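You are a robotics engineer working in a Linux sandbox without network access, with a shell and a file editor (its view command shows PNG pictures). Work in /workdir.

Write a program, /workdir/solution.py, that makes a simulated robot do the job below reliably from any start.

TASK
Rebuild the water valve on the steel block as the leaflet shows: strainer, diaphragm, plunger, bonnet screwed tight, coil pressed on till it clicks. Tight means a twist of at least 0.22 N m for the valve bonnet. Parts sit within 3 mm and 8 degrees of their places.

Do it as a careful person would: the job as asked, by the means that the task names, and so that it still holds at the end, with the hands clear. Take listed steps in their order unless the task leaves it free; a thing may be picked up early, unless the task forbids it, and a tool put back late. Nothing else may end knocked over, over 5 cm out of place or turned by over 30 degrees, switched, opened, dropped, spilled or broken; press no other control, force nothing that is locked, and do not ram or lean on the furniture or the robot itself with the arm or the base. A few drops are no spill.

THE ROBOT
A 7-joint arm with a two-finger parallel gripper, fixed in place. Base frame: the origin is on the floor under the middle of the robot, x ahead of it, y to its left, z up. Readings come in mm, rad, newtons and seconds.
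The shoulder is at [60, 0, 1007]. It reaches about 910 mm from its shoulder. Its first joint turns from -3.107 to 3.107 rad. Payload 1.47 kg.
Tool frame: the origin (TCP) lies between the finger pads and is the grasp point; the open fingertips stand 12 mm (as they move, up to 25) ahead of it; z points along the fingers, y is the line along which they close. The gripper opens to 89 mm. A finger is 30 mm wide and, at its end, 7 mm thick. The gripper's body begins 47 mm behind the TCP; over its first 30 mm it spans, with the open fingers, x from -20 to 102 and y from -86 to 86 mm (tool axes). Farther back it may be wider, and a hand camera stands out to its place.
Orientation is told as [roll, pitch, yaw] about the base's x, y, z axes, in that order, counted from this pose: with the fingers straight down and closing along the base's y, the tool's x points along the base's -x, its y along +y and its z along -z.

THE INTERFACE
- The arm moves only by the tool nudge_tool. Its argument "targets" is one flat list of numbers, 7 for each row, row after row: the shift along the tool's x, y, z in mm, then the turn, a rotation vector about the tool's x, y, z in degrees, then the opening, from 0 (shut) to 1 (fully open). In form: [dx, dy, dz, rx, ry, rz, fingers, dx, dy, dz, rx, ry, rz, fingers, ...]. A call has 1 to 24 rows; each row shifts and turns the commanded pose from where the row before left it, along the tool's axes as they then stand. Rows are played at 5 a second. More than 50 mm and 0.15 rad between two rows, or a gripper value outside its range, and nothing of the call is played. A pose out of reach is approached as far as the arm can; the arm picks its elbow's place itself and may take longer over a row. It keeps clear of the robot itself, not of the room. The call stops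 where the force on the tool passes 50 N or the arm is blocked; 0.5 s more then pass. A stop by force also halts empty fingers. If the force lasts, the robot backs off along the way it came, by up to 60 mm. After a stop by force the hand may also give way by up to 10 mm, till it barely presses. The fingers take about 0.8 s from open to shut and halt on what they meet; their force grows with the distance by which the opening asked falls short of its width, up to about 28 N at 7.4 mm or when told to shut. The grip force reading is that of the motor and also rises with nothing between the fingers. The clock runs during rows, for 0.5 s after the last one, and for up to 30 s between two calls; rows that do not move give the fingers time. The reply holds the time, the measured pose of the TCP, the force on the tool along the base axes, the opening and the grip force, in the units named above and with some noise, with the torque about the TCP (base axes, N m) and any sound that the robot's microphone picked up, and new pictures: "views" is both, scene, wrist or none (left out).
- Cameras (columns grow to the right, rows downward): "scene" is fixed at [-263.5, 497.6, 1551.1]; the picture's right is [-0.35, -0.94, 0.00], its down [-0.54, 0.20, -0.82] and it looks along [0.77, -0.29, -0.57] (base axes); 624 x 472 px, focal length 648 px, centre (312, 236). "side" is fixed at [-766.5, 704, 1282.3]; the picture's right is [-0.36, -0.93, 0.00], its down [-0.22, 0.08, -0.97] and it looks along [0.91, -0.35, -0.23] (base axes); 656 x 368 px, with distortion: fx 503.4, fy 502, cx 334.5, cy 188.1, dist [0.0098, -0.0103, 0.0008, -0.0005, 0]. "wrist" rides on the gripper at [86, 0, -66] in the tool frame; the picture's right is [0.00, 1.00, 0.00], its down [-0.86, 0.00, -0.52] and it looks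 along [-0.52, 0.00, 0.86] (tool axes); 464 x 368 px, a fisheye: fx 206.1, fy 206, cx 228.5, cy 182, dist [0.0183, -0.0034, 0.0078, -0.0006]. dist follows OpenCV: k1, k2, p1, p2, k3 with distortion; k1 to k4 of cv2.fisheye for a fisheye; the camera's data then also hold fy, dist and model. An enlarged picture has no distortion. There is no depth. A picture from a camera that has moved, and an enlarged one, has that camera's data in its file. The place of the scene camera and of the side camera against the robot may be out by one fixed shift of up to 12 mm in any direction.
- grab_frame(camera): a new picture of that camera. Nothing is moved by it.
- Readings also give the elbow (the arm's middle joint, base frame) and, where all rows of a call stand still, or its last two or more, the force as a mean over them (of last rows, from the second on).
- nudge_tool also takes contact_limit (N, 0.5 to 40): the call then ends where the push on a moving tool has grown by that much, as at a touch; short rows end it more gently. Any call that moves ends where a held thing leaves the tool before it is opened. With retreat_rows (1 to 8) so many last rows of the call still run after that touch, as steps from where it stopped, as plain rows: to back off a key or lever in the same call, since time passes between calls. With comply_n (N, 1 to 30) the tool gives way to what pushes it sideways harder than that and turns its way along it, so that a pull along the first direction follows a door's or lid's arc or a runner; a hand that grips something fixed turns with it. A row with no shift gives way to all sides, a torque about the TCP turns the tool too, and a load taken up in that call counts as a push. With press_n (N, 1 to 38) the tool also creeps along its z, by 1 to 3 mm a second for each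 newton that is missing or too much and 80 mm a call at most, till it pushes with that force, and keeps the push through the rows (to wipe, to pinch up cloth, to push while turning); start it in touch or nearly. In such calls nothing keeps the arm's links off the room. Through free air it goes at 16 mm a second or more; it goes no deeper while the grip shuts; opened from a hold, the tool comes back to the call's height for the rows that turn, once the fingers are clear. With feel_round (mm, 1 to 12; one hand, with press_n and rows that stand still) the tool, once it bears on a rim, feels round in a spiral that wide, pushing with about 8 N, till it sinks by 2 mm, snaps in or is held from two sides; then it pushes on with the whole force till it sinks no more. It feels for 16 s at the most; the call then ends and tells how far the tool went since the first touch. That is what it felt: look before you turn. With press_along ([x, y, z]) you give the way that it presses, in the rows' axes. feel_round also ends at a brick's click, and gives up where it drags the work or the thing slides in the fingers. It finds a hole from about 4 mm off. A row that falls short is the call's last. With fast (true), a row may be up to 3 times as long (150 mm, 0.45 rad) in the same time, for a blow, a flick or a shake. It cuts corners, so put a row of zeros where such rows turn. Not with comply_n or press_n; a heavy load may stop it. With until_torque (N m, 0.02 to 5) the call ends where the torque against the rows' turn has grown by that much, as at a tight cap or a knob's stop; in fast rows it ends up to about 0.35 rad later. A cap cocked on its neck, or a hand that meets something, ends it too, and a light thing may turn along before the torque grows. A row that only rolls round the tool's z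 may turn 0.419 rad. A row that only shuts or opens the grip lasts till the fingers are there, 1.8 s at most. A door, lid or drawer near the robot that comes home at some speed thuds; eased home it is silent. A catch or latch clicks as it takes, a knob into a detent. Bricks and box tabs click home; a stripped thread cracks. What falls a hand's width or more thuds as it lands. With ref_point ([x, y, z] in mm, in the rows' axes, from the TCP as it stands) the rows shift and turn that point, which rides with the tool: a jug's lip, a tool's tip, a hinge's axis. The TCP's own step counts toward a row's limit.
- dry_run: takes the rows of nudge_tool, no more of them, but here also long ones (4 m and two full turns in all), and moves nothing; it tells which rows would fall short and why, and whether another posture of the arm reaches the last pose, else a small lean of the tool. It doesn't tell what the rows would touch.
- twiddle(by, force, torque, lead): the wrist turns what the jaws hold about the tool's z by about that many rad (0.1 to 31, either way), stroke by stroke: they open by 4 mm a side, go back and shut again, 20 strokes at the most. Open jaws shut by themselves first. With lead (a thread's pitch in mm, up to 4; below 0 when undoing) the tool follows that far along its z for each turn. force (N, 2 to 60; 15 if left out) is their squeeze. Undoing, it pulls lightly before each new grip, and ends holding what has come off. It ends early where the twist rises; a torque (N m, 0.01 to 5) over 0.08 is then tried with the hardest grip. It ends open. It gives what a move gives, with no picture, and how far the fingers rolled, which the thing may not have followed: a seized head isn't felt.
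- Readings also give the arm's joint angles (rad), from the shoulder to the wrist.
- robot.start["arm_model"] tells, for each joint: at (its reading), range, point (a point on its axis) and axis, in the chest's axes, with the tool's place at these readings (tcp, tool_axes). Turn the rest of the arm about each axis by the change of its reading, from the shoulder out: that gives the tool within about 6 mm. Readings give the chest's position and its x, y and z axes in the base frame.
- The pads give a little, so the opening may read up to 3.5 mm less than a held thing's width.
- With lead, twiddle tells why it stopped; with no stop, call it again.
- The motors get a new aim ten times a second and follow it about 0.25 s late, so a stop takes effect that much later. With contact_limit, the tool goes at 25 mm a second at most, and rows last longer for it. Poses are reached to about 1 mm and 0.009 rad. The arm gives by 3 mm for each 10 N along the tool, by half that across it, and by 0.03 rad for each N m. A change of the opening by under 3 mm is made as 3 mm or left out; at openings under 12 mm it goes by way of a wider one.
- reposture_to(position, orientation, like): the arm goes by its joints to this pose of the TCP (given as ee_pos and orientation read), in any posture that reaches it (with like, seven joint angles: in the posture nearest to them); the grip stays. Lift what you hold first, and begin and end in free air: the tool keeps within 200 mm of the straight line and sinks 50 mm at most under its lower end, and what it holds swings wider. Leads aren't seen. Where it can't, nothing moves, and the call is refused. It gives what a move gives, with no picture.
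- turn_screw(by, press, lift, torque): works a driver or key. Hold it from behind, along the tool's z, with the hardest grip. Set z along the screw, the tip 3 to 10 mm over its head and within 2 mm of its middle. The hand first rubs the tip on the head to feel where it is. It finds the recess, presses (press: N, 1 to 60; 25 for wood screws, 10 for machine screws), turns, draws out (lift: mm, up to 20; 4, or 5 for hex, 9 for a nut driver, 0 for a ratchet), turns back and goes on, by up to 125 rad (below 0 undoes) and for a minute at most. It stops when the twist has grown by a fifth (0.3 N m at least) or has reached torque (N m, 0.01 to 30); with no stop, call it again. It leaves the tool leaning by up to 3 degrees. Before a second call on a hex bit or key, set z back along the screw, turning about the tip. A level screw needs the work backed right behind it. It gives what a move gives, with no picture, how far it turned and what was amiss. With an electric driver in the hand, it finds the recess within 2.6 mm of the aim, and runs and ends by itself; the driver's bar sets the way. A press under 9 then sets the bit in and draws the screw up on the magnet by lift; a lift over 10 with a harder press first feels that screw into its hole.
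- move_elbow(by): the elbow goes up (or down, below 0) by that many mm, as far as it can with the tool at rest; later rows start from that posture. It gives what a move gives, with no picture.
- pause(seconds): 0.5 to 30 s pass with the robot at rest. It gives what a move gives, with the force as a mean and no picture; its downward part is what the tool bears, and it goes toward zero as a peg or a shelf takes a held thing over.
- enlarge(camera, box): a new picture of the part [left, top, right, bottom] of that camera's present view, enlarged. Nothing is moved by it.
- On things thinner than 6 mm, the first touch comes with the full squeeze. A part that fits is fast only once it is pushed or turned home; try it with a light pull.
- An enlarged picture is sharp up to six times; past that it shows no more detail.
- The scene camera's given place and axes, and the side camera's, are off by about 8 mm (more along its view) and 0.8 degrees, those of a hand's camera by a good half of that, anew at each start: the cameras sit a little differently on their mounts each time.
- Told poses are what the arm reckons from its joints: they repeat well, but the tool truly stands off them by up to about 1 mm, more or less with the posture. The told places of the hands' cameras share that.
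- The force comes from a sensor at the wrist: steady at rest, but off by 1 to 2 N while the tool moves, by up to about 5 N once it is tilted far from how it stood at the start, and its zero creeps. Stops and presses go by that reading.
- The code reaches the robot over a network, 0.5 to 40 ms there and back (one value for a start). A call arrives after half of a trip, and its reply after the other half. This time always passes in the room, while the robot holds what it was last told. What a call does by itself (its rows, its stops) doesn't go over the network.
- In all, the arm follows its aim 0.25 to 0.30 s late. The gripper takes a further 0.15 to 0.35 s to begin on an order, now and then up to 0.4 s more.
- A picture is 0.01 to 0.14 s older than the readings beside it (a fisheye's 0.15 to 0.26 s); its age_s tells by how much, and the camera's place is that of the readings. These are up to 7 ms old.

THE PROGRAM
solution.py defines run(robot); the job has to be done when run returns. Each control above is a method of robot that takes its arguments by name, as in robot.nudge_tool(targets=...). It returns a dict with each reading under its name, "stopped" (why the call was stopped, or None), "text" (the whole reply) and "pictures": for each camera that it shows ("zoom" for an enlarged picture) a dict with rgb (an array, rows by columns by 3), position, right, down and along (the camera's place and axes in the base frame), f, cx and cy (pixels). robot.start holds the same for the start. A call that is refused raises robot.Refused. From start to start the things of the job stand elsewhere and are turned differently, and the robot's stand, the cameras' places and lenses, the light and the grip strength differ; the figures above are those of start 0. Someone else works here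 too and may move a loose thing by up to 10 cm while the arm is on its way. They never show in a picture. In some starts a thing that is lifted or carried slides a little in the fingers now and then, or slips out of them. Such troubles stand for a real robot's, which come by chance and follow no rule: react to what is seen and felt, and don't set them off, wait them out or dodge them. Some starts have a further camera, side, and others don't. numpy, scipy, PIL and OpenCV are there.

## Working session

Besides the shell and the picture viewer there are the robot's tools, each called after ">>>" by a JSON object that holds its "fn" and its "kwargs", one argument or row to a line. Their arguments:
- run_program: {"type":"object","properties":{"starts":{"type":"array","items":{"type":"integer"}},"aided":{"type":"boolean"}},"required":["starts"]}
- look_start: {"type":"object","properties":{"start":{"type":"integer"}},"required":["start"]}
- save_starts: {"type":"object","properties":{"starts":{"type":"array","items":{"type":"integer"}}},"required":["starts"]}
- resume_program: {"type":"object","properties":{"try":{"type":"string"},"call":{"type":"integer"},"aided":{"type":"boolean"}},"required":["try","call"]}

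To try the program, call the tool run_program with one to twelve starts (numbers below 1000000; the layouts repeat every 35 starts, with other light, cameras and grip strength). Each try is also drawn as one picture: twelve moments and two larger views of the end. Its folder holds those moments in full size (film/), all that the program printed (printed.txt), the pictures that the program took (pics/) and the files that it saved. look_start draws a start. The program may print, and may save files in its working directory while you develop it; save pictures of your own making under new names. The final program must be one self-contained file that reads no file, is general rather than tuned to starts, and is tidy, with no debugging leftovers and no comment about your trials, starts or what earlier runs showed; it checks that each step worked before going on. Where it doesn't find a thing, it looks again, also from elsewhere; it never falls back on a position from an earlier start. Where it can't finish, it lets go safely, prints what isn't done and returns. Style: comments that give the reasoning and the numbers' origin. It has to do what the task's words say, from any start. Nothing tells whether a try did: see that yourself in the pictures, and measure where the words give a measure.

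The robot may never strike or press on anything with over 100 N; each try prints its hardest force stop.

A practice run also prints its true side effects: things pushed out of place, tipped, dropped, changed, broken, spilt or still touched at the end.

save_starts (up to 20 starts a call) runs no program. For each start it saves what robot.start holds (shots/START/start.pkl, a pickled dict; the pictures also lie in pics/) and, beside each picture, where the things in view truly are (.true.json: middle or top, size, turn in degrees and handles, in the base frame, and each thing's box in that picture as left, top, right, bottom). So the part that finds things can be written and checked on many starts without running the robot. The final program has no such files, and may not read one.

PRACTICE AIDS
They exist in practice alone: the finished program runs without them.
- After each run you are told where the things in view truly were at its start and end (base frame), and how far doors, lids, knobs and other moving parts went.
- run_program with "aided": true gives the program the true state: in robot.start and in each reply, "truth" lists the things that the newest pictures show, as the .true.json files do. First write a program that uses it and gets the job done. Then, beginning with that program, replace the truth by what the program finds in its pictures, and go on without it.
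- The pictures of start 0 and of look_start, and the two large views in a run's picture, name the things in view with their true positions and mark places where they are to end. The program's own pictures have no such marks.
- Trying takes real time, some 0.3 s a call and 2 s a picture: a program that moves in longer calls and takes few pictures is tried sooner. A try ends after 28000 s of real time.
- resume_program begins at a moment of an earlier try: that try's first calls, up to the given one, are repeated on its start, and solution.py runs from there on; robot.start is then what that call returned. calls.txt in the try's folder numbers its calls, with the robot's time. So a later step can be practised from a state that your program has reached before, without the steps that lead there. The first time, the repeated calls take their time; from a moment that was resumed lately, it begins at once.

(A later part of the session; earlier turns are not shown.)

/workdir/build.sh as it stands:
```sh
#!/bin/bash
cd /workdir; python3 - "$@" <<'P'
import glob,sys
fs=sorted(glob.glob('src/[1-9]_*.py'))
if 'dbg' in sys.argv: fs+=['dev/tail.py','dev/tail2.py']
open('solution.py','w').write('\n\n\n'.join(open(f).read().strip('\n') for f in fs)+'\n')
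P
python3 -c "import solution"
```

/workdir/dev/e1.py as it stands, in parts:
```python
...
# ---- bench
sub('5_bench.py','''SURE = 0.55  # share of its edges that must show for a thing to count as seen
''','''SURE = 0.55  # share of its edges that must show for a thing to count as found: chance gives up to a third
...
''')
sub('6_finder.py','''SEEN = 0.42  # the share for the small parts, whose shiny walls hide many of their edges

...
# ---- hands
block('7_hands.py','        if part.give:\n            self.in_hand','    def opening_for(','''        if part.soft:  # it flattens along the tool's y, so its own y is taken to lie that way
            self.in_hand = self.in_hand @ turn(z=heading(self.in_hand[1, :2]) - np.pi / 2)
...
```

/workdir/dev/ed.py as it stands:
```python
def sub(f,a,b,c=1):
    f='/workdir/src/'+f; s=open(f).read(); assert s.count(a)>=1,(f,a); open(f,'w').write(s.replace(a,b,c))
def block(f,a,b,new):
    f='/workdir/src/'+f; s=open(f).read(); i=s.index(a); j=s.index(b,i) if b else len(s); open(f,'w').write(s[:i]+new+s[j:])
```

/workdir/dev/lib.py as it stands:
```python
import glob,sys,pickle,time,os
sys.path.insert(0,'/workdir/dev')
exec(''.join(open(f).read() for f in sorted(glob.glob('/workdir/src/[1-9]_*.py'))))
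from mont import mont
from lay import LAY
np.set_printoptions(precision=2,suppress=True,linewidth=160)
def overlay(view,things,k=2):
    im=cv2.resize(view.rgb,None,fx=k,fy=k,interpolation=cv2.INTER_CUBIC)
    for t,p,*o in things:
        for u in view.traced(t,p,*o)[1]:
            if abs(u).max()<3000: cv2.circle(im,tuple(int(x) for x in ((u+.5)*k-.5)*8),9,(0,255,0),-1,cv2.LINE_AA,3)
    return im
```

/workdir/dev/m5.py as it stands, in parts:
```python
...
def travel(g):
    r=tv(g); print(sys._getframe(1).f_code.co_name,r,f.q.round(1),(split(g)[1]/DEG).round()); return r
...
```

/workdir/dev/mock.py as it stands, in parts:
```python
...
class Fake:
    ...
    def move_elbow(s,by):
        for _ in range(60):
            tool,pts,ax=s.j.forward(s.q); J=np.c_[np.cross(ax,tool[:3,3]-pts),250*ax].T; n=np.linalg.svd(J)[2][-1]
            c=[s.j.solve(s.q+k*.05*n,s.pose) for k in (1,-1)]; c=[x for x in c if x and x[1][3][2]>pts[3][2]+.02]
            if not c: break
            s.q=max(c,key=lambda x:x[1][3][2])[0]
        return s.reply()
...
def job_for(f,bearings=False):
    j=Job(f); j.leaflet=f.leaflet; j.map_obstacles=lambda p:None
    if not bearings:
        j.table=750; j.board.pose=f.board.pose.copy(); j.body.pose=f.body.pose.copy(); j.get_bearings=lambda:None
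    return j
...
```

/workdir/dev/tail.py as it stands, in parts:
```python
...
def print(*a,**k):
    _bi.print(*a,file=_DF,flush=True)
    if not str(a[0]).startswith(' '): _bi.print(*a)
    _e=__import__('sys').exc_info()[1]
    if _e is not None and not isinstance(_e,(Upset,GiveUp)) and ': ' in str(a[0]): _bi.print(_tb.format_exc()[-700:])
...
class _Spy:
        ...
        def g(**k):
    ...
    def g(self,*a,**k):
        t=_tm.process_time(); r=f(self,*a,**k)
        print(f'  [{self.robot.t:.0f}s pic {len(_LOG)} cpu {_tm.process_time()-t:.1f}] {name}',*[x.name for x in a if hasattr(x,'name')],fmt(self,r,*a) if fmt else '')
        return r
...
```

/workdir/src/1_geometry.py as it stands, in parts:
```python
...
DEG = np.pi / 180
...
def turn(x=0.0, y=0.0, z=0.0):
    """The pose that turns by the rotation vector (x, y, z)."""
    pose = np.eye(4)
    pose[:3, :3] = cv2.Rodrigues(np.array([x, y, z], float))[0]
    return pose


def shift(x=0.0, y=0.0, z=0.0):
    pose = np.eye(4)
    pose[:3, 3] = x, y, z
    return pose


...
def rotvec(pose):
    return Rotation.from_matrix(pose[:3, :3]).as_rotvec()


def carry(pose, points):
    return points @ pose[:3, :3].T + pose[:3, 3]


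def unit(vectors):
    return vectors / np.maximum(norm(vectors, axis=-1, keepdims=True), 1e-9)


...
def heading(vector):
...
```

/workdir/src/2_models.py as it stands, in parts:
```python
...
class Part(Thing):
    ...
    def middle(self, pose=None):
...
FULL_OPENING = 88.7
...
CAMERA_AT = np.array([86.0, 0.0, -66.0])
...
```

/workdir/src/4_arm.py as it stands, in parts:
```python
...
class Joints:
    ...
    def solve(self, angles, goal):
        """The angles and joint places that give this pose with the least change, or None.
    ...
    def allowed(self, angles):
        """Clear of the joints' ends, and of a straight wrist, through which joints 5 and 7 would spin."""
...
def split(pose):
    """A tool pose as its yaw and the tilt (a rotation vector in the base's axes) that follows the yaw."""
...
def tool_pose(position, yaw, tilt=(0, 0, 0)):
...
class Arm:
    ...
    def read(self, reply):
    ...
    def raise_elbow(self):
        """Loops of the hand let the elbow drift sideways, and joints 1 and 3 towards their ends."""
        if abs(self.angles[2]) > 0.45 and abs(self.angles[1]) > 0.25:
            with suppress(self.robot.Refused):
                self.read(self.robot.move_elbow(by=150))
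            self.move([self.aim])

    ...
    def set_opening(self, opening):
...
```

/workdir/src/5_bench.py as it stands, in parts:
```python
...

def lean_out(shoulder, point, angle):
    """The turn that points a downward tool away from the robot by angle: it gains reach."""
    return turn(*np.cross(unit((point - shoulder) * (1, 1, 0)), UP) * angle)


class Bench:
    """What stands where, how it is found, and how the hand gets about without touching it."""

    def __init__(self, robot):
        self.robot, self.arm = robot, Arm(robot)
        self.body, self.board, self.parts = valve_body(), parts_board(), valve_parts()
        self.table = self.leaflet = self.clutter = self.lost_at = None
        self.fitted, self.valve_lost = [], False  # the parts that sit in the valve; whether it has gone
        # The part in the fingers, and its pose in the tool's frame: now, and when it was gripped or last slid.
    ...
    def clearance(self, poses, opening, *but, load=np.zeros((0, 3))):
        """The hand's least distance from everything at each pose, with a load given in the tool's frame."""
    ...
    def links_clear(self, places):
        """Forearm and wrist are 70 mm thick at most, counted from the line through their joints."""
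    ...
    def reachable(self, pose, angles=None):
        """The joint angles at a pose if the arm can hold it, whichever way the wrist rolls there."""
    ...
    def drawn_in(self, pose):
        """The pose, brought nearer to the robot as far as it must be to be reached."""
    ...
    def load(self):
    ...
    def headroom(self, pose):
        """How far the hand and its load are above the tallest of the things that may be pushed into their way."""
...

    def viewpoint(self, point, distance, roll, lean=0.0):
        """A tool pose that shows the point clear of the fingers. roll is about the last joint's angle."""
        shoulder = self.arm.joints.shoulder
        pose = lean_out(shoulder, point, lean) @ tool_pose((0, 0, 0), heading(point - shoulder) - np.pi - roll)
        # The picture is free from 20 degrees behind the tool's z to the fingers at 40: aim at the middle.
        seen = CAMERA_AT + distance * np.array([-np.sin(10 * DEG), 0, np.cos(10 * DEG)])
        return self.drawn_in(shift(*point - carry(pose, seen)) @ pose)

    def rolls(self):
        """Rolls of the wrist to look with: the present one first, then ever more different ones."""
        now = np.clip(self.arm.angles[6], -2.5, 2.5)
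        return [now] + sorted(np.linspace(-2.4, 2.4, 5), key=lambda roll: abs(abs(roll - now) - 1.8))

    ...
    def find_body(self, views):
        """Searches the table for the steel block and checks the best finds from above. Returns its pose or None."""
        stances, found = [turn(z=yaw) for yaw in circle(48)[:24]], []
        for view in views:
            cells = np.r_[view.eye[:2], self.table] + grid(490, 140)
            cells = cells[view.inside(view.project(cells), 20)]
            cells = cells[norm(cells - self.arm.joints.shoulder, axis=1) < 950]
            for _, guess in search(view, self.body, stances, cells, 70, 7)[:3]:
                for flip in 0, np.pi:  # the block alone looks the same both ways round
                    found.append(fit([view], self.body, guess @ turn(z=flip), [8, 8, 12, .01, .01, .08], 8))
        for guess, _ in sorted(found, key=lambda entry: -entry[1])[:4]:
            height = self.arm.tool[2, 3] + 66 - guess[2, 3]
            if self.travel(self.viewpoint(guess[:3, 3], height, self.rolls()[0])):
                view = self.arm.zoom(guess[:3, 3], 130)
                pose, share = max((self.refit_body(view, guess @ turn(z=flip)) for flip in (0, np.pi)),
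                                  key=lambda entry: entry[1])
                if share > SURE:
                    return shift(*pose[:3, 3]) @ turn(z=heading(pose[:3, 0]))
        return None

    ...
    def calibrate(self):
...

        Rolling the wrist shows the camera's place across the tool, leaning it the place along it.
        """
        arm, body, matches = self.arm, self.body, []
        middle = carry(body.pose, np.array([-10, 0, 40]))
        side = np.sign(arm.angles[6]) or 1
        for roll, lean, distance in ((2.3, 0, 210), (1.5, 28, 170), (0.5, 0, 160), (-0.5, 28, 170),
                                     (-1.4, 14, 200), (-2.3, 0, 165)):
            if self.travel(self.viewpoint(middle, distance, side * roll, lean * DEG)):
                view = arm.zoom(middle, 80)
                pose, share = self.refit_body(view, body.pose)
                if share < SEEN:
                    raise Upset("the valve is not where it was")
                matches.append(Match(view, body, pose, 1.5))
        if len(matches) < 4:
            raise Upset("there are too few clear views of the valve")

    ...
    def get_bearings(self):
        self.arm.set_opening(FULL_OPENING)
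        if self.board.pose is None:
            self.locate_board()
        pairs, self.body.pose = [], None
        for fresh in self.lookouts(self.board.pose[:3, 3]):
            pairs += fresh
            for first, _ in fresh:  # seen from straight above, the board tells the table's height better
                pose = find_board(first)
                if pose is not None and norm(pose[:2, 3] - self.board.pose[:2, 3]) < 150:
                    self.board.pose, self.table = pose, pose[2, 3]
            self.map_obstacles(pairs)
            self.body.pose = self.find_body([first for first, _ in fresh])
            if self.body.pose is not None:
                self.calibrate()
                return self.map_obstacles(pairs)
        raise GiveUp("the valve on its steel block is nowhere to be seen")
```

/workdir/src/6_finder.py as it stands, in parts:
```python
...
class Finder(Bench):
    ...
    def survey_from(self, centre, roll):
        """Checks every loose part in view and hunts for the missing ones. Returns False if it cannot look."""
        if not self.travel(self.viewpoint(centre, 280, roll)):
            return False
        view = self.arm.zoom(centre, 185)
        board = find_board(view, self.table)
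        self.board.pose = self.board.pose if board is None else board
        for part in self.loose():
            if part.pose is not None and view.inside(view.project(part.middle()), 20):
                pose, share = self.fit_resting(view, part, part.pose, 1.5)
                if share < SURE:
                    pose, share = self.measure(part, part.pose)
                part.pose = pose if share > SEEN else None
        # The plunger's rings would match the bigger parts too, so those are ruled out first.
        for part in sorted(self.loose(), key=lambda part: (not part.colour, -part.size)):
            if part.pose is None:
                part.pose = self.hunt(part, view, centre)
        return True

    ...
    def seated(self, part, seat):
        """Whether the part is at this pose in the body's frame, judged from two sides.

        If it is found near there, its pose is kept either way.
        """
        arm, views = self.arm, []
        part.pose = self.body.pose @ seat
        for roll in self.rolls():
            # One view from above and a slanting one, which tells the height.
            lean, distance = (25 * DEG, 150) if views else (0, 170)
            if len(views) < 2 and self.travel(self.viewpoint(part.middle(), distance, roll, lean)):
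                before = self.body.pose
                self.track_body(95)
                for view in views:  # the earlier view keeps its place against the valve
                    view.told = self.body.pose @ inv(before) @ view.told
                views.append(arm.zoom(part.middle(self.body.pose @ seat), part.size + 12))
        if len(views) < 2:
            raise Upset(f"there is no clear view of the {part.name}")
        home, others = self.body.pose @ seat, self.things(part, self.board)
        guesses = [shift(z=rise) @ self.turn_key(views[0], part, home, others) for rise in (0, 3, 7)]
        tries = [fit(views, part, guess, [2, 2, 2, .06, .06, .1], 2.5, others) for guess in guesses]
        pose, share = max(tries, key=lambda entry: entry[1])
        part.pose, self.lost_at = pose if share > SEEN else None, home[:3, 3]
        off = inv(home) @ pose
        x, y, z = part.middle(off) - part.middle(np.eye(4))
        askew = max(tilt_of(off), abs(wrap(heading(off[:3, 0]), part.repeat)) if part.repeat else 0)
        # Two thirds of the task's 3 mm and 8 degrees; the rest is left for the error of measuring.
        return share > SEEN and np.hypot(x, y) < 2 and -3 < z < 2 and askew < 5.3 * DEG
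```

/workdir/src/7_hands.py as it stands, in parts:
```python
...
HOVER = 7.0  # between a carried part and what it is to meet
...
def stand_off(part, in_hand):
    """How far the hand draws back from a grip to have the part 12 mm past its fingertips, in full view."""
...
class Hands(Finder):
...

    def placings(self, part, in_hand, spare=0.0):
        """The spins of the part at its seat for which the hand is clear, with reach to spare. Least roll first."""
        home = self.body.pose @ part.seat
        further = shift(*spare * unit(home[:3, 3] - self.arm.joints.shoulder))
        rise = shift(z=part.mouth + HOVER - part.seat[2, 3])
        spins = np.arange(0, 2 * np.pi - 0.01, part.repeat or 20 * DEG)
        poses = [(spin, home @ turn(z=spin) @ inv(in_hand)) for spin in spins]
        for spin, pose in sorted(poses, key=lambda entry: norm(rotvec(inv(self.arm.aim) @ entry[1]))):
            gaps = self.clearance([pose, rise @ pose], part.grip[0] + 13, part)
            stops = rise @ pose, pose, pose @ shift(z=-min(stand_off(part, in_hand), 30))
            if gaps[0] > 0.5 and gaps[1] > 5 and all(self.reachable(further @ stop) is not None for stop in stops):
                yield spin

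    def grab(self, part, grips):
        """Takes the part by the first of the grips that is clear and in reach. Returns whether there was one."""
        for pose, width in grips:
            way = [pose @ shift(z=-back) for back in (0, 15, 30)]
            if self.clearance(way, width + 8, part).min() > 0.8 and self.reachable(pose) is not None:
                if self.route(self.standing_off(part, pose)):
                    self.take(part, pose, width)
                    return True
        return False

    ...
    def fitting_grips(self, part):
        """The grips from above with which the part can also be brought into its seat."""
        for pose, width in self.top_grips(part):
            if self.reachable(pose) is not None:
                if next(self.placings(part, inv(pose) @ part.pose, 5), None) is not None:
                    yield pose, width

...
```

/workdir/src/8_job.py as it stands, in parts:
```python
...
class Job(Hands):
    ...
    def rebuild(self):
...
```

```bash
cd /workdir/dev; cat > e2.py <<'P'
from ed import *
block('5_bench.py','def lean_out(','class Bench:','')
block('5_bench.py','    def viewpoint(','    def rolls(self):','''    def viewpoint(self, point, distance, roll, lean=0.0, aside=0.0):
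        """A tool pose that shows the point clear of the fingers.

        roll is about the last joint's angle. The tool leans so as to point away from the robot,
        which gains reach, or aside of that way.
        """
        outward = heading(point - self.arm.joints.shoulder)
        tilt = carry(turn(z=outward + aside), np.array([0, -lean, 0]))
        pose = tool_pose((0, 0, 0), outward - np.pi - roll, tilt)
        # The picture is free from 20 degrees behind the tool's z to the fingers at 40: aim at the middle.
        seen = CAMERA_AT + distance * np.array([-np.sin(10 * DEG), 0, np.cos(10 * DEG)])
        return self.drawn_in(shift(*point - carry(pose, seen)) @ pose)

    def go_look(self, point, distance, roll, lean=0.0):
        """Goes to a viewpoint. Returns False, unmoved, if there is no clear way."""
        asides = (0, 1, -1) if lean else (0,)
        return any(self.travel(self.viewpoint(point, distance, roll, lean, aside)) for aside in asides)

''')
sub('5_bench.py','self.travel(self.viewpoint(guess[:3, 3], height, self.rolls()[0]))','self.go_look(guess[:3, 3], height, self.rolls()[0])')
sub('5_bench.py','self.travel(self.viewpoint(middle, distance, side * roll, lean * DEG))','self.go_look(middle, distance, side * roll, lean * DEG)')
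sub('6_finder.py','self.travel(self.viewpoint(centre, 280, roll))','self.go_look(centre, 280, roll)')
sub('6_finder.py','self.travel(self.viewpoint(part.middle(), distance, roll, lean))','self.go_look(part.middle(), distance, roll, lean)')
sub('5_bench.py','''        self.arm.set_opening(FULL_OPENING)
        if self.board''','''        self.arm.set_opening(FULL_OPENING)
        self.arm.raise_elbow()
        if self.board''')
sub('4_arm.py','move_elbow(by=150)','move_elbow(by=250)')
P
python3 e2.py; grep -n lean_out ../src/*; cat > m6.py <<'P'
exec(open('mock.py').read().split("if __name__")[0])
n=int(sys.argv[1]); f=Fake(n); j=job_for(f,True)
j.read_bonnet=(lambda rb:lambda b:(rb(b)[0],0.))(j.read_bonnet)
rt=j.route
def route(g):
    r=rt(g)
    if r is None and sys._getframe(2).f_code.co_name in('<genexpr>','insert') and j.held:
        print('no route',g[:3,3],split(g),j.clearance([j.arm.aim,g],j.arm.width,load=j.load()),j.reachable(g), j.headroom(j.arm.aim), j.headroom(g),j.arm.angles)
        ps=j.passable
        def p2(poses):
            q=j.arm.angles
            for k,p in enumerate(poses):
                s=j.arm.joints.solve(q,p)
                if s is None: print('  unreach',k,len(poses),p[:3,3]); break
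                q=s[0]
                if not j.links_clear(s[1]): print('  links',k,len(poses),q); break
                if not j.arm.joints.allowed(q): print('  limit',k,len(poses),q); break
            else: print('  ok',j.clearance(poses,j.arm.width,load=j.load()).min())
            return ps(poses)
        j.passable=p2; rt(g); j.passable=ps
    return r
j.route=route
ATTEMPTS=1
try: j.rebuild()
except GiveUp as e: print(e)
P
(timeout 300 python3 -u m6.py 26 > /tmp/a.txt &); timeout 300 python3 -u m5.py 4 | head -22; sleep 25; tail -42 /tmp/a.txt
```

```text
overview True [ 0.3  0.1  0.4  1.6 -0.   1.5  1.6] [ 0.  0. -0.]
overview True [ 0.3  0.1  0.4  1.6 -0.   1.5 -1.6] [ 0.  0. -0.]
<genexpr> True [ 0.2  0.6  0.3  0.9 -0.1  1.7 -1.6] [0. 0. 0.]
<genexpr> True [ 0.2  0.9  0.3  0.9 -0.3  1.4 -2.2] [0. 0. 0.]
<genexpr> True [ 0.1  0.4  0.2  2.  -0.1  0.3 -1.5] [ 11. -26.  -0.]
<genexpr> True [ 0.4  0.6  0.   1.4 -0.   1.1 -0.5] [0. 0. 0.]
<genexpr> False [ 0.4  0.6  0.   1.4 -0.   1.1 -0.5] [ 11. -26.  -0.]
<genexpr> True [ 0.2  0.4  0.1  1.8  0.6  0.8 -0.1] [28. -4. -0.]
<genexpr> True [ 0.7  0.5 -0.3  1.6  0.1  0.8  1.4] [  6. -13.  -0.]
<genexpr> True [ 0.7  0.9 -0.4  1.   0.3  1.3  2.2] [0. 0. 0.]
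<genexpr> True [ 1.1  0.2 -0.4  1.8  0.1  1.1  2.2] [0. 0. 0.]
take True [ 0.4  0.6  0.2  1.6 -0.   1.  -2.4] [ 1.  9. -0.]
<genexpr> True [ 0.6  0.9 -0.3  1.2  0.3  1.  -0. ] [ 3. -9. -0.]
<genexpr> True [ 0.6  0.8 -0.3  1.2  0.2  1.3 -0.1] [ 0.  0. -0.]
<genexpr> True [ 0.2  0.7  0.1  1.5 -0.1  0.6 -2.4] [ 10. -23.   0.]
<genexpr> True [ 0.4  0.2  0.3  1.8 -0.1  1.1 -2.4] [0. 0. 0.]
take True [ 0.5  0.4  0.3  2.  -0.2  0.8 -2.4] [0. 0. 0.]
<genexpr> True [ 0.3  0.8  0.2  1.3 -0.1  1.1 -2.6] [ 0.  0. -0.]
<genexpr> True [ 0.3  1.   0.1  0.7 -0.1  1.4 -2.5] [ 0.  0. -0.]
<genexpr> True [ 0.4  0.3 -0.   2.1  0.2  0.3 -1.4] [ 10. -23.   0.]
<genexpr> True [ 0.6  0.1  0.   1.9 -0.   1.1 -1.5] [0. 0. 0.]
take True [ 0.6  0.   0.1  2.5 -0.   0.6 -0.3] [ 0.  0. -0.]Traceback (most recent call last):
  File "<string>", line 1753, in rebuild
  File "<string>", line 1574, in install
  File "<string>", line 1542, in insert
  File "<string>", line 1542, in <genexpr>
  File "/workdir/dev/m5.py", line 6, in travel
    r=tv(g); print(sys._getframe(1).f_code.co_name,r,f.q.round(1),(split(g)[1]/DEG).round()); return r
             ~~~~~^^^^^^^^^^^^^^^^^^^^^^^^^^^^^^^^^^^^^^^^^^^^^^^^^^^^^^^^^^^^^^^^^^^^^^^^^^
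BrokenPipeError: [Errno 32] Broken pipe

During handling of the above exception, another exception occurred:

Traceback (most recent call last):
  File "/workdir/dev/m5.py", line 9, in <module>
    try: j.rebuild()
         ~~~~~~~~~^^
  File "<string>", line 1758, in rebuild
BrokenPipeError: [Errno 32] Broken pipe
```

```bash
cd /workdir/dev; cat > e2.py <<'P'
from ed import *
block('7_hands.py','    def placings(','    def grab(','''    def placings(self, part, in_hand, planned=False):
        """The spins of the part at its seat for which the hand is in reach and clear, least roll first.

        A grip that is only planned must leave 5 mm of reach and half a radian of the wrist's roll to spare.
        """
        home = self.body.pose @ part.seat
        further = shift(*5 * planned * unit(home[:3, 3] - self.arm.joints.shoulder))
        rise = shift(z=part.mouth + HOVER - part.seat[2, 3])
        spins = np.arange(0, 2 * np.pi - 0.01, part.repeat or 20 * DEG)
        poses = [(spin, home @ turn(z=spin) @ inv(in_hand)) for spin in spins]
        for spin, pose in sorted(poses, key=lambda entry: norm(rotvec(inv(self.arm.aim) @ entry[1]))):
            gaps = self.clearance([pose, rise @ pose], part.grip[0] + 13, part)
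            if gaps[0] > 0.5 and gaps[1] > 5:
                stops = rise @ pose, pose, pose @ shift(z=-min(stand_off(part, in_hand), 30))
                postures = (self.reachable(further @ stop) for stop in stops)
                if all(angles is not None and not (planned and abs(angles[6]) > 2.4) for angles in postures):
                    yield spin

''')
sub('7_hands.py','inv(pose) @ part.pose, 5), None)','inv(pose) @ part.pose, planned=True), None)')
P
python3 e2.py; cd ..; ./build.sh dbg; cd dev; (timeout 500 python3 -u mock.py 26 9 > /tmp/a.txt 2>&1 &) ; timeout 500 python3 -u mock.py 4 31; sleep 15; cat /tmp/a.txt
```

```text
4 done 337.29999999999154 160 29.672935724258423 ['strainer', 'diaphragm', 'plunger', 'bonnet', 'coil']
31 done 330.3999999999918 160 31.87750816345215 ['strainer', 'diaphragm', 'plunger', 'bonnet', 'coil']
26 done 410.79999999998824 198 41.74578619003296 ['strainer', 'diaphragm', 'plunger', 'bonnet', 'coil']
9 done 327.59999999999184 159 30.922905206680298 ['strainer', 'diaphragm', 'plunger', 'bonnet', 'coil']
```

>>> {"fn": "run_program", "kwargs": {
  "starts": [1,3,4,9,10,11,12,13],
  "aided": true
}}

```text
start 1: the program ran to its end; ended at 576 s after 427 calls; force stops 0; side effects: none; picture: runs/024_start1/film.png
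truly, at the start (base frame, mm): water valve body middle [729.0, 97.0, 778.0], turned -161.0 degrees; inlet strainer middle [554.0, 133.0, 771.0], turned 171.0 degrees; valve diaphragm middle [418.0, 172.0, 768.0], turned -26.0 degrees; valve plunger middle [404.0, 131.0, 772.0], turned -61.0 degrees; valve bonnet middle [528.0, 75.0, 786.0], turned 171.0 degrees; solenoid coil middle [443.0, 87.0, 772.0], turned 171.0 degrees; valve parts board middle [487.0, 110.0, 757.0], turned 171.0 degrees
truly, at the end (base frame, mm): water valve body middle [722.0, 95.0, 778.0], turned -163.0 degrees; inlet strainer middle [763.0, 107.0, 805.0], turned 16.0 degrees; valve diaphragm middle [703.0, 90.0, 803.0], turned -28.0 degrees; valve plunger middle [704.0, 89.0, 820.0], turned -69.0 degrees; valve bonnet middle [703.0, 89.0, 821.0], turned -28.0 degrees; solenoid coil middle [704.0, 87.0, 830.0], turned -163.0 degrees; valve parts board middle [487.0, 110.0, 757.0], turned 171.0 degrees; water valve leaflet middle [699.0, -126.0, 883.0], turned -176.0 degrees
fit the strainer: the move was stopped (stopped in row 5: the held thing left the tool; the commanded pose is now the measured one)
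The valve is rebuilt.
real 699.774228811264 robot 575.6

start 3: the program ran to its end; ended at 606 s after 382 calls; force stops 0; side effects: none; picture: runs/024_start3/film.png
truly, at the start (base frame, mm): water valve body middle [721.0, 209.0, 778.0], turned 137.0 degrees; inlet strainer middle [539.0, 317.0, 759.0], turned 1.0 degrees; valve diaphragm middle [491.0, 273.0, 768.0], turned -25.0 degrees; valve plunger middle [418.0, 237.0, 772.0], turned 79.0 degrees; valve bonnet middle [511.0, 193.0, 781.0], turned -13.0 degrees; solenoid coil middle [430.0, 189.0, 772.0], turned -27.0 degrees; valve parts board middle [488.0, 226.0, 757.0], turned 171.0 degrees
truly, at the end (base frame, mm): water valve body middle [720.0, 209.0, 778.0], turned 138.0 degrees; inlet strainer middle [750.0, 181.0, 805.0], turned -42.0 degrees; valve diaphragm middle [705.0, 223.0, 804.0], turned -28.0 degrees; valve plunger middle [705.0, 223.0, 821.0], turned 72.0 degrees; valve bonnet middle [705.0, 223.0, 821.0], turned 107.0 degrees; solenoid coil middle [703.0, 221.0, 830.0], turned 138.0 degrees; valve parts board middle [488.0, 226.0, 757.0], turned 171.0 degrees; water valve leaflet middle [693.0, -10.0, 883.0], turned 179.0 degrees
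truly, parts that move: pizza box lid flap turns from 90 (shut) to 0 (open) degrees: 0 at the start, 0 to 0 on the way, 0 at the end
MOVED [90] bonnet [511.0, 193.0, 781.0] -> [515.0, 200.0, 781.0] t90 tcp [533.3, 259.6, 786.3]
MOVED [92] bonnet [515.0, 200.0, 781.0] -> [505.0, 181.0, 781.0] t90 tcp [533.3, 259.5, 786.3]
MOVED [94] bonnet [505.0, 181.0, 781.0] -> [499.0, 169.0, 781.0] t90 tcp [515.0, 269.8, 797.6]
fit the bonnet: the bonnet does not sit right
fit the coil: the move was stopped (stopped in row 5: the held thing left the tool; the commanded pose is now the measured one)
The valve is rebuilt.
real 732.9008526802063 robot 605.9

start 4: the program ran to its end; ended at 319 s after 241 calls; force stops 0; side effects: none; picture: runs/024_start4/film.png
truly, at the start (base frame, mm): water valve body middle [678.0, 272.0, 778.0], turned -163.0 degrees; inlet strainer middle [509.0, 339.0, 771.0], turned 176.0 degrees; valve diaphragm middle [447.0, 344.0, 768.0], turned 176.0 degrees; valve plunger middle [361.0, 272.0, 772.0], turned -85.0 degrees; valve bonnet middle [487.0, 279.0, 786.0], turned 176.0 degrees; solenoid coil middle [402.0, 285.0, 772.0], turned 176.0 degrees; carrot top middle [447.0, -168.0, 762.0], turned -150.0 degrees; scrap saucer middle [460.0, -190.0, 760.0], turned 0.0 degrees; celery stub middle [448.0, -210.0, 762.0], turned -30.0 degrees; lemon peel middle [485.0, -190.0, 763.0], turned 90.0 degrees; water valve leaflet middle [717.0, 40.0, 883.0], turned 170.0 degrees
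truly, at the end (base frame, mm): water valve body middle [678.0, 272.0, 778.0], turned -163.0 degrees; inlet strainer middle [385.0, 349.0, 778.0], turned 30.0 degrees; valve diaphragm middle [447.0, 344.0, 768.0], turned 176.0 degrees; valve plunger middle [361.0, 272.0, 772.0], turned -85.0 degrees; valve bonnet middle [468.0, 283.0, 786.0], turned 172.0 degrees; solenoid coil middle [402.0, 285.0, 772.0], turned 176.0 degrees; valve parts board middle [444.0, 310.0, 757.0], turned 176.0 degrees; water valve leaflet middle [717.0, 40.0, 883.0], turned 170.0 degrees
truly, parts that move: pizza box left lid wing turns from 90 (shut) to 0 (open) degrees: 0 at the start, 0 to 0 on the way, 0 at the end; pizza box lid flap turns from 90 (shut) to 0 (open) degrees: 0 at the start, 0 to 0 on the way, 0 at the end
MOVED [59] bonnet [487.0, 279.0, 786.0] -> [509.0, 300.0, 786.0] t0 tcp [504.1, 338.7, 830.9]
MOVED [63] strainer [509.0, 339.0, 771.0] -> [507.0, 363.0, 772.0] t3 tcp [503.7, 339.0, 820.7]
MOVED [63] bonnet [509.0, 300.0, 786.0] -> [512.0, 333.0, 787.0] t3 tcp [503.7, 339.0, 820.7]
fit the strainer: the strainer is not where it was
fit the strainer: there is no clear way to line the strainer up
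fit the strainer: the strainer does not go in
fit the strainer: the strainer does not go in
fit the strainer: the fingers did not get the strainer
fit the strainer: the fingers did not get the strainer
fit the strainer: the fingers did not get the strainer
Stopped: 7 attempts to fit the strainer failed. Not done: fit the strainer, fit the diaphragm, fit the plunger, fit the bonnet, screw the bonnet tight, fit the coil, press the coil home, check the result, take the hand away.
real 384.60419940948486 robot 319.2

start 9: the program ran to its end; ended at 470 s after 355 calls; force stops 0; side effects: none; picture: runs/024_start9/film.png
truly, at the start (base frame, mm): water valve body middle [331.0, 452.0, 778.0], turned -144.0 degrees; inlet strainer middle [445.0, 306.0, 771.0], turned 14.0 degrees; valve diaphragm middle [502.0, 283.0, 768.0], turned -39.0 degrees; valve plunger middle [548.0, 245.0, 772.0], turned -39.0 degrees; valve bonnet middle [507.0, 359.0, 786.0], turned -39.0 degrees; solenoid coil middle [573.0, 306.0, 772.0], turned -39.0 degrees; water valve leaflet middle [498.0, 625.0, 883.0], turned -48.0 degrees
truly, at the end (base frame, mm): water valve body middle [331.0, 451.0, 778.0], turned -144.0 degrees; inlet strainer middle [365.0, 476.0, 805.0], turned 36.0 degrees; valve diaphragm middle [315.0, 439.0, 804.0], turned -50.0 degrees; valve plunger middle [315.0, 439.0, 821.0], turned -47.0 degrees; valve bonnet middle [315.0, 439.0, 821.0], turned -149.0 degrees; solenoid coil middle [316.0, 437.0, 830.0], turned -144.0 degrees; valve parts board middle [524.0, 309.0, 757.0], turned -39.0 degrees; water valve leaflet middle [498.0, 625.0, 883.0], turned -48.0 degrees
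truly, parts that move: pizza box left lid wing turns from 90 (shut) to 0 (open) degrees: 0 at the start, 0 to 0 on the way, 0 at the end; pizza box lid flap turns from 90 (shut) to 0 (open) degrees: 0 at the start, 0 to 0 on the way, 0 at the end; pizza box lid turns from 90 (shut) to 0 (open) degrees: 0 at the start, 0 to 0 on the way, 0 at the end
The valve is rebuilt.
real 569.8347833156586 robot 470.0

start 10: the program ran to its end; ended at 558 s after 424 calls; force stops 0; side effects: none; picture: runs/024_start10/film.png
truly, at the start (base frame, mm): water valve body middle [705.0, 280.0, 778.0], turned -86.0 degrees; inlet strainer middle [386.0, 266.0, 763.0], turned -123.0 degrees; valve diaphragm middle [495.0, 265.0, 768.0], turned -18.0 degrees; valve plunger middle [456.0, 261.0, 772.0], turned -61.0 degrees; valve bonnet middle [547.0, 209.0, 786.0], turned 175.0 degrees; solenoid coil middle [449.0, 197.0, 772.0], turned 57.0 degrees; water valve leaflet middle [668.0, -33.0, 883.0], turned 176.0 degrees; carrot top middle [497.0, -218.0, 762.0], turned -150.0 degrees; scrap saucer middle [510.0, -240.0, 760.0], turned 0.0 degrees; lemon peel middle [535.0, -240.0, 763.0], turned 90.0 degrees; celery stub middle [498.0, -260.0, 762.0], turned -30.0 degrees; valve parts board middle [504.0, 240.0, 757.0], turned 175.0 degrees
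truly, at the end (base frame, mm): water valve body middle [702.0, 279.0, 778.0], turned -88.0 degrees; inlet strainer middle [700.0, 321.0, 805.0], turned -88.0 degrees; valve diaphragm middle [703.0, 259.0, 803.0], turned -27.0 degrees; valve plunger middle [703.0, 258.0, 821.0], turned -72.0 degrees; valve bonnet middle [703.0, 259.0, 821.0], turned 19.0 degrees; solenoid coil middle [706.0, 259.0, 830.0], turned -88.0 degrees; valve parts board middle [504.0, 240.0, 757.0], turned 175.0 degrees; water valve leaflet middle [668.0, -33.0, 883.0], turned 176.0 degrees
truly, parts that move: pizza box lid flap turns from 90 (shut) to 0 (open) degrees: 0 at the start, 0 to 0 on the way, 0 at the end; pizza box left lid wing turns from 90 (shut) to 0 (open) degrees: 0 at the start, 0 to 0 on the way, 0 at the end
The valve is rebuilt.
real 744.127822637558 robot 557.8

start 11: the program ran to its end; ended at 550 s after 370 calls; force stops 0; side effects: none; picture: runs/024_start11/film.png
truly, at the start (base frame, mm): water valve body middle [674.0, 230.0, 778.0], turned 85.0 degrees; inlet strainer middle [557.0, 214.0, 771.0], turned 180.0 degrees; valve diaphragm middle [484.0, 184.0, 768.0], turned -135.0 degrees; valve plunger middle [490.0, 234.0, 772.0], turned 26.0 degrees; valve bonnet middle [540.0, 152.0, 786.0], turned 180.0 degrees; solenoid coil middle [416.0, 140.0, 772.0], turned -15.0 degrees
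truly, at the end (base frame, mm): water valve body middle [673.0, 230.0, 778.0], turned 85.0 degrees; inlet strainer middle [670.0, 189.0, 805.0], turned -94.0 degrees; valve diaphragm middle [675.0, 250.0, 804.0], turned -120.0 degrees; valve plunger middle [676.0, 251.0, 821.0], turned 30.0 degrees; valve bonnet middle [675.0, 250.0, 821.0], turned 81.0 degrees; solenoid coil middle [672.0, 250.0, 830.0], turned 85.0 degrees; valve parts board middle [495.0, 180.0, 757.0], turned -180.0 degrees; water valve leaflet middle [750.0, -76.0, 883.0], turned -178.0 degrees
truly, parts that move: pizza box left lid wing turns from 90 (shut) to 0 (open) degrees: 0 at the start, 0 to 0 on the way, 0 at the end
find the valve and the parts: the views of the valve do not agree
fit the strainer: the move was stopped (stopped in row 13: the held thing left the tool; the commanded pose is now the measured one)
fit the diaphragm: the move was stopped (stopped in row 4: the held thing left the tool; the commanded pose is now the measured one)
fit the coil: the move was stopped (stopped in row 4: the held thing left the tool; the commanded pose is now the measured one)
The valve is rebuilt.
real 646.3589971065521 robot 549.6

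start 12: the program ran to its end; ended at 578 s after 396 calls; force stops 1, the hardest at 50 N; side effects: none; picture: runs/024_start12/film.png
truly, at the start (base frame, mm): water valve body middle [657.0, 321.0, 778.0], turned -105.0 degrees; inlet strainer middle [507.0, 314.0, 771.0], turned 180.0 degrees; valve diaphragm middle [403.0, 328.0, 768.0], turned -115.0 degrees; valve plunger middle [355.0, 220.0, 772.0], turned -52.0 degrees; valve bonnet middle [490.0, 252.0, 786.0], turned -180.0 degrees; solenoid coil middle [405.0, 251.0, 772.0], turned -180.0 degrees; valve parts board middle [445.0, 280.0, 757.0], turned 180.0 degrees; carrot top middle [447.0, -168.0, 762.0], turned -150.0 degrees; water valve leaflet middle [728.0, 45.0, 883.0], turned 168.0 degrees
truly, at the end (base frame, mm): water valve body middle [655.0, 320.0, 778.0], turned -106.0 degrees; inlet strainer middle [667.0, 360.0, 805.0], turned -106.0 degrees; valve diaphragm middle [650.0, 301.0, 803.0], turned -123.0 degrees; valve plunger middle [650.0, 301.0, 820.0], turned -60.0 degrees; valve bonnet middle [649.0, 301.0, 821.0], turned -5.0 degrees; solenoid coil middle [652.0, 300.0, 830.0], turned -107.0 degrees; valve parts board middle [445.0, 280.0, 757.0], turned -180.0 degrees; water valve leaflet middle [728.0, 45.0, 883.0], turned 168.0 degrees
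find the valve and the parts: the valve is not where it was
fit the strainer: the move was stopped (stopped in row 4: the held thing left the tool; the commanded pose is now the measured one)
fit the bonnet: the move was stopped (stopped in row 5: the held thing left the tool; the commanded pose is now the measured one)
fit the bonnet: the move was stopped (stopped in row 4: the force on the tool passed its limit at 50 N (the readings are from after the stop); the commanded pose is now the measured one)
The valve is rebuilt.
real 680.4256556034088 robot 578.5

start 13: the program ran to its end; ended at 500 s after 322 calls; force stops 0; side effects: none; picture: runs/024_start13/film.png
truly, at the start (base frame, mm): water valve body middle [654.0, 301.0, 778.0], turned 117.0 degrees; inlet strainer middle [443.0, 379.0, 759.0], turned -163.0 degrees; valve diaphragm middle [441.0, 303.0, 768.0], turned 178.0 degrees; valve plunger middle [352.0, 251.0, 772.0], turned 52.0 degrees; valve bonnet middle [483.0, 239.0, 786.0], turned 178.0 degrees; solenoid coil middle [398.0, 241.0, 772.0], turned 178.0 degrees; valve parts board middle [439.0, 269.0, 757.0], turned 178.0 degrees; water valve leaflet middle [651.0, 72.0, 883.0], turned -178.0 degrees
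truly, at the end (base frame, mm): water valve body middle [653.0, 301.0, 778.0], turned 117.0 degrees; inlet strainer middle [673.0, 264.0, 805.0], turned 116.0 degrees; valve diaphragm middle [645.0, 319.0, 804.0], turned 173.0 degrees; valve plunger middle [645.0, 319.0, 821.0], turned 47.0 degrees; valve bonnet middle [644.0, 319.0, 822.0], turned 100.0 degrees; solenoid coil middle [398.0, 241.0, 772.0], turned 178.0 degrees; valve parts board middle [439.0, 269.0, 757.0], turned 178.0 degrees; water valve leaflet middle [651.0, 72.0, 883.0], turned -178.0 degrees; carrot top middle [447.0, -168.0, 762.0], turned -150.0 degrees
truly, parts that move: pizza box lid flap turns from 90 (shut) to 0 (open) degrees: 0 at the start, 0 to 0 on the way, 0 at the end; pizza box left lid wing turns from 90 (shut) to 0 (open) degrees: 0 at the start, 0 to 0 on the way, 0 at the end; pizza box lid turns from 90 (shut) to 0 (open) degrees: 0 at the start, 0 to 0 on the way, 0 at the end
fit the coil: the coil has moved
fit the coil: the coil has moved
fit the coil: the coil has moved
fit the coil: the coil has moved
fit the coil: the coil has moved
fit the coil: the coil has moved
fit the coil: the coil has moved
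Stopped: 7 attempts to fit the coil failed. Not done: fit the coil, press the coil home, check the result, take the hand away.
real 517.2589659690857 robot 499.8
```

```bash
cd /workdir/runs; cut -c1-230 024_start4/dbg.txt | head -90
```

```text
  [4s pic 0 cpu 0.1] locate_board [444.93 310.35 754.84] y176.1 t0.0
  [18s pic 4 cpu 0.0] map_obstacles [722.22 159.6  746.45] y173.6 t58.6 w420 clutter 0 TRUE [717.0, 40.0, 883.0] y170.0 t0
  [32s pic 5 cpu 9.7] find_body [678.28 272.38 756.05] y-162.9 t0.0TRUE [678.0, 272.0, 778.0] y-163.0 t0
  [50s pic 11 cpu 1.1] calibrate [678.64 272.19 750.04] y-163.2 t0.0 mend [ 1.49 -2.66  4.79] [ 0.15 -0.29  0.23]
  [50s pic 11 cpu 0.0] map_obstacles [733.85 136.33 750.04] y170.2 t60.5 w442 clutter 0 TRUE [717.0, 40.0, 883.0] y170.0 t0
  [52s pic 13 cpu 0.3] measure coil 0.86 err [ 0.87 -0.76 -0.11] y175.2/176.0 t0.3/0
  [52s pic 13 cpu 0.5] hunt coil err [ 0.87 -0.76 -0.11] y175.2/176.0 t0.3/0
  [52s pic 14 cpu 0.1] measure diaphragm 0.91 err [ 0.51 -0.47  0.05] y0.0/176.0 t0.4/0
  [52s pic 14 cpu 0.4] hunt diaphragm err [ 0.51 -0.47  0.05] y0.0/176.0 t0.4/0
  [52s pic 15 cpu 0.2] measure strainer 0.87 err [ 0.18 -0.04  0.32] y-4.1/176.0 t0.8/0
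  [52s pic 15 cpu 0.6] hunt strainer err [ 0.18 -0.04  0.32] y-4.1/176.0 t0.8/0
  [52s pic 16 cpu 0.1] measure bonnet 0.70 err [ 0.39 -0.36  0.06] y0.1/176.0 t0.2/0
  [52s pic 16 cpu 0.6] hunt bonnet err [ 0.39 -0.36  0.06] y0.1/176.0 t0.2/0
  [52s pic 17 cpu 0.1] measure plunger 0.19 err [31.12 70.2   0.04] y0.0/-85.0 t0.8/0
  [52s pic 18 cpu 0.1] measure plunger 0.89 err [ 0.8  -0.78 -0.02] y0.1/-85.0 t0.3/0
  [52s pic 18 cpu 0.6] hunt plunger err [ 0.8  -0.78 -0.02] y0.1/-85.0 t0.3/0
  [52s pic 18 cpu 2.9] survey strainer 
MOVED [59] bonnet [487.0, 279.0, 786.0] -> [509.0, 300.0, 786.0] t0 tcp [504.1, 338.7, 830.9]
      move: gap [ 0.72  0.21 -2.73] [-0.29 -0.11  0.03] q [ 0.83  0.48 -0.2   1.84  0.12  0.84  0.64] dq [ 0.   -0.   -0.   -0.01 -0.    0.01  0.  ]
MOVED [63] strainer [509.0, 339.0, 771.0] -> [507.0, 363.0, 772.0] t3 tcp [503.7, 339.0, 820.7]
MOVED [63] bonnet [509.0, 300.0, 786.0] -> [512.0, 333.0, 787.0] t3 tcp [503.7, 339.0, 820.7]
  [63s pic 19 cpu 0.2] measure strainer 0.24 err [ -6.04 -29.51  -0.71] y-85.7/174.0 t0.6/3
fit the strainer: the strainer is not where it was
      move: gap [-0.69  0.38  2.6 ] [0.17 0.23 0.12] q [ 0.83  0.4  -0.2   1.81  0.1   0.94  0.66] dq [-0.   -0.    0.01  0.01 -0.   -0.02  0.  ]
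  [67s pic 19 cpu 0.0] recover 
  [69s pic 21 cpu 0.1] measure plunger 0.86 err [ 1.15 -0.26 -0.06] y0.2/-85.0 t0.4/0
  [69s pic 22 cpu 0.1] measure bonnet 0.04 err [-18.2  -46.01   0.05] y0.1/172.0 t0.8/0
  [69s pic 23 cpu 0.2] measure strainer 0.62 err [ 0.84 -0.05  0.3 ] y-4.9/175.0 t0.8/0
  [69s pic 24 cpu 0.3] measure strainer 0.14 err [ 2.73 -6.81 -4.55] y7.8/175.0 t92.8/0
  [69s pic 24 cpu 1.1] hunt strainer err [ 0.84 -0.05  0.3 ] y-4.9/175.0 t0.8/0
  [69s pic 25 cpu 0.1] measure bonnet 0.72 err [0.87 0.11 0.09] y0.7/172.0 t0.3/0
  [69s pic 25 cpu 0.6] hunt bonnet err [0.87 0.11 0.09] y0.7/172.0 t0.3/0
  [69s pic 25 cpu 2.0] survey strainer 
  [76s pic 26 cpu 0.1] measure bonnet 0.71 err [ 0.57 -0.26  0.03] y-2.4/172.0 t0.2/0
  [84s pic 26 cpu 0.2] take bonnet w45.6 tilt 0 q7 1.54
  [84s pic 27 cpu 0.2] see_in_hand [0.66, 0.66] w45.6 in_hand [-0.36  0.12 31.71] sl-0.3 seat [ 121.88 -105.65  -25.45] err [ 0.2   0.38 -0.41] y-2.4/172.0 t0.2/0 TH[-0.27  0.64  3.3 ]
      [94] nudge_tool stopped: stopped in row 17: the force on the tool changed by as much as was ask F=[-0.1, 0.1, 0.3] T=[-0.02, -0.01, 0.01]
  [98s pic 27 cpu 0.6] put_down tilt 0
  [98s pic 27 cpu 1.5] make_room strainer 
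  [100s pic 29 cpu 0.1] measure plunger 0.92 err [ 1.17 -0.5  -0.13] y-0.2/-85.0 t0.5/0
  [100s pic 30 cpu 0.1] measure bonnet 0.71 err [ 1.19 -0.51  0.01] y1.9/172.0 t0.2/0
  [100s pic 30 cpu 0.4] survey strainer 
  [112s pic 31 cpu 0.2] measure strainer 0.89 err [0.28 0.2  0.32] y-5.4/175.0 t0.3/0
  [118s pic 31 cpu 0.4] take strainer w4.1 tilt 0 q7 -2.30
  [118s pic 31 cpu 2.6] fetch strainer 
  [118s pic 32 cpu 0.2] see_in_hand [0.81, 0.82] w4.1 in_hand [ 5.66 -0.42 40.55] sl-0.3 seat [ 180.03 -136.26  -15.49] err [ 0.19  0.7  -0.15] y-5.5/175.0 t0.4/0 TH[ 5.73 -1.15 27.1 ]
  [125s pic 33 cpu 0.2] see_in_hand [0.39, 0.72] w4.1 in_hand [ 5.73  0.75 44.65] sl-3.1 seat [-0.21  1.78 17.4 ] err [-1.04 -0.67 -2.28] y-162.9/17.0 t3.0/0 TH[ 6.2   0.51 29.09]
  [125s pic 34 cpu 0.0] track_body 0.69 [678.55 271.99 750.04] y-163.1 t0.0
fit the strainer: there is no clear way to line the strainer up
  [126s pic 35 cpu 0.2] see_in_hand [0.69, 0.7] w4.1 in_hand [ 5.58  0.87 44.58] sl-3.0 seat [-0.24  1.7  21.76] err [-1.13 -0.76 -2.91] y-162.8/17.0 t3.0/0 TH[ 6.17  0.61 28.39]
      [138] nudge_tool stopped: stopped in row 14: the force on the tool changed by as much as was ask F=[-0.1, 0.3, 0.6] T=[-0.06, -0.01, 0.01]
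  [141s pic 35 cpu 0.8] put_down tilt 3
  [141s pic 35 cpu 0.9] recover 
  [144s pic 37 cpu 0.3] measure strainer 0.85 err [-1.9   0.21 -6.47] y29.4/30.0 t1.8/0
  [144s pic 38 cpu 0.1] measure plunger 0.89 err [ 1.21 -0.11 -0.14] y-0.2/-85.0 t0.4/0
  [144s pic 38 cpu 0.6] survey strainer 
  [151s pic 39 cpu 0.3] measure strainer 0.71 err [-1.39 -1.66 -6.16] y30.4/30.0 t1.5/0
  [156s pic 39 cpu 0.3] take strainer w4.1 tilt 9 q7 0.34
  [156s pic 39 cpu 0.5] fetch strainer 
  [156s pic 40 cpu 0.2] see_in_hand [0.7, 0.61] w4.1 in_hand [ 2.5   0.86 43.7 ] sl7.1 seat [ 303.17 -159.58  -16.66] err [-2.06 -1.19 -5.32] y30.6/30.0 t1.7/0 TH[ 7.3   0.71 25.61]
  [162s pic 41 cpu 0.2] see_in_hand [0.56, 0.3] w4.1 in_hand [ 2.87  1.18 43.83] sl7.2 seat [ 0.1   1.24 20.43] err [-2.   -1.07 -5.23] y16.9/17.0 t0.2/2 TH[ 7.4   0.49 25.74]
  [162s pic 42 cpu 0.0] track_body 0.72 [678.76 271.91 750.04] y-163.2 t0.0
      [165] nudge_tool stopped: stopped in row 10: the force on the tool changed by as much as was ask F=[-0.3, 0.2, 0.6] T=[-0.02, -0.03, -0.01]
  [166s pic 43 cpu 0.2] see_in_hand [0.67, 0.2] w4.1 in_hand [ 2.49  1.13 43.78] sl7.4 seat [-0.18 -0.62 21.06] err [-2.06 -1.27 -5.6 ] y16.9/17.0 t0.0/2 TH[ 7.24  0.24 25.35]
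  [166s pic 44 cpu 0.0] track_body 0.68 [678.49 272.06 750.04] y-163.2 t0.0
      [169] nudge_tool stopped: stopped in row 9: the force on the tool changed by as much as was aske F=[-0.5, 0.2, 0.2] T=[-0.05, -0.03, 0.0]
  [170s pic 45 cpu 0.2] see_in_hand [0.56, 0.59] w4.1 in_hand [ 2.49  0.86 43.73] sl7.1 seat [-0.08  0.39 20.82] err [-2.19 -1.17 -5.84] y16.9/17.0 t0.4/2 TH[ 7.31  0.13 25.06]
  [170s pic 46 cpu 0.0] track_body 0.65 [678.58 272.01 750.04] y-163.2 t0.0
      [173] nudge_tool stopped: stopped in row 10: the force on the tool changed by as much as was ask F=[-0.4, 0.3, 0.9] T=[-0.08, -0.06, -0.01]
  [174s pic 47 cpu 0.2] see_in_hand [0.59, 0.31] w4.1 in_hand [ 2.64  1.15 43.78] sl7.2 seat [-1.56 -0.19 21.05] err [-1.8  -1.14 -5.61] y16.3/16.0 t0.2/2 TH[ 7.04  0.35 25.28]
  [174s pic 48 cpu 0.0] track_body 0.72 [678.73 271.97 750.04] y-163.2 t0.0
      [177] nudge_tool stopped: stopped in row 10: the force on the tool changed by as much as was ask F=[-1.2, 0.2, 0.4] T=[-0.08, -0.03, -0.01]
  [178s pic 49 cpu 0.2] see_in_hand [0.52, 0.33] w4.1 in_hand [ 2.79  0.99 43.87] sl7.3 seat [ 1.43  0.53 21.33] err [-2.19 -0.82 -5.32] y16.8/17.0 t0.4/2 TH[ 7.43  0.59 25.68]
  [178s pic 50 cpu 0.0] track_body 0.71 [678.59 271.95 750.04] y-163.1 t0.0
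      [181] nudge_tool stopped: stopped in row 10: the force on the tool changed by as much as was ask F=[-1.0, 0.4, 0.3] T=[-0.1, 0.0, 0.01]
  [182s pic 51 cpu 0.2] see_in_hand [0.59, 0.42] w4.1 in_hand [ 2.35  0.8  43.73] sl7.3 seat [ 0.32  0.82 21.47] err [-2.29 -0.71 -5.19] y16.8/17.0 t0.2/2 TH[ 7.06  0.57 25.69]
  [182s pic 52 cpu 0.0] track_body 0.66 [678.61 272.05 750.04] y-163.1 t0.0
      [185] nudge_tool stopped: stopped in row 10: the force on the tool changed by as much as was ask F=[-0.8, 0.3, 0.7] T=[-0.12, -0.02, 0.0]
fit the strainer: the strainer does not go in
  [188s pic 53 cpu 0.2] see_in_hand [0.7, 0.65] w4.1 in_hand [ 2.46  0.88 43.76] sl7.4 seat [-0.8  -0.67 20.81] err [-2.68 -0.92 -5.85] y16.8/17.0 t0.2/2 TH[ 7.75  0.5  25.15]
      [199] nudge_tool stopped: stopped in row 15: the force on the tool changed by as much as was ask F=[-0.2, 0.4, 0.7] T=[-0.09, -0.02, -0.01]
  [202s pic 53 cpu 0.8] put_down tilt 7
  [202s pic 53 cpu 1.0] recover 
  [205s pic 55 cpu 0.3] measure strainer 0.83 err [-1.86  0.95 -6.47] y29.6/30.0 t1.9/0
  [205s pic 56 cpu 0.1] measure plunger 0.89 err [ 1.09 -0.26 -0.15] y-0.2/-85.0 t0.3/0
  [205s pic 56 cpu 0.6] survey strainer 
  [213s pic 57 cpu 0.3] measure strainer 0.76 err [-1.87 -1.35 -6.28] y31.1/30.0 t1.7/0
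  [218s pic 57 cpu 0.4] take strainer w4.1 tilt 9 q7 0.37
  [218s pic 57 cpu 0.5] fetch strainer 
  [218s pic 58 cpu 0.2] see_in_hand [0.74, 0.81] w4.1 in_hand [ 2.25  0.55 44.12] sl7.3 seat [ 302.56 -158.7   -16.97] err [-2.21 -1.66 -5.64] y30.7/31.0 t1.9/1 TH[ 7.53  0.1  25.8 ]
```

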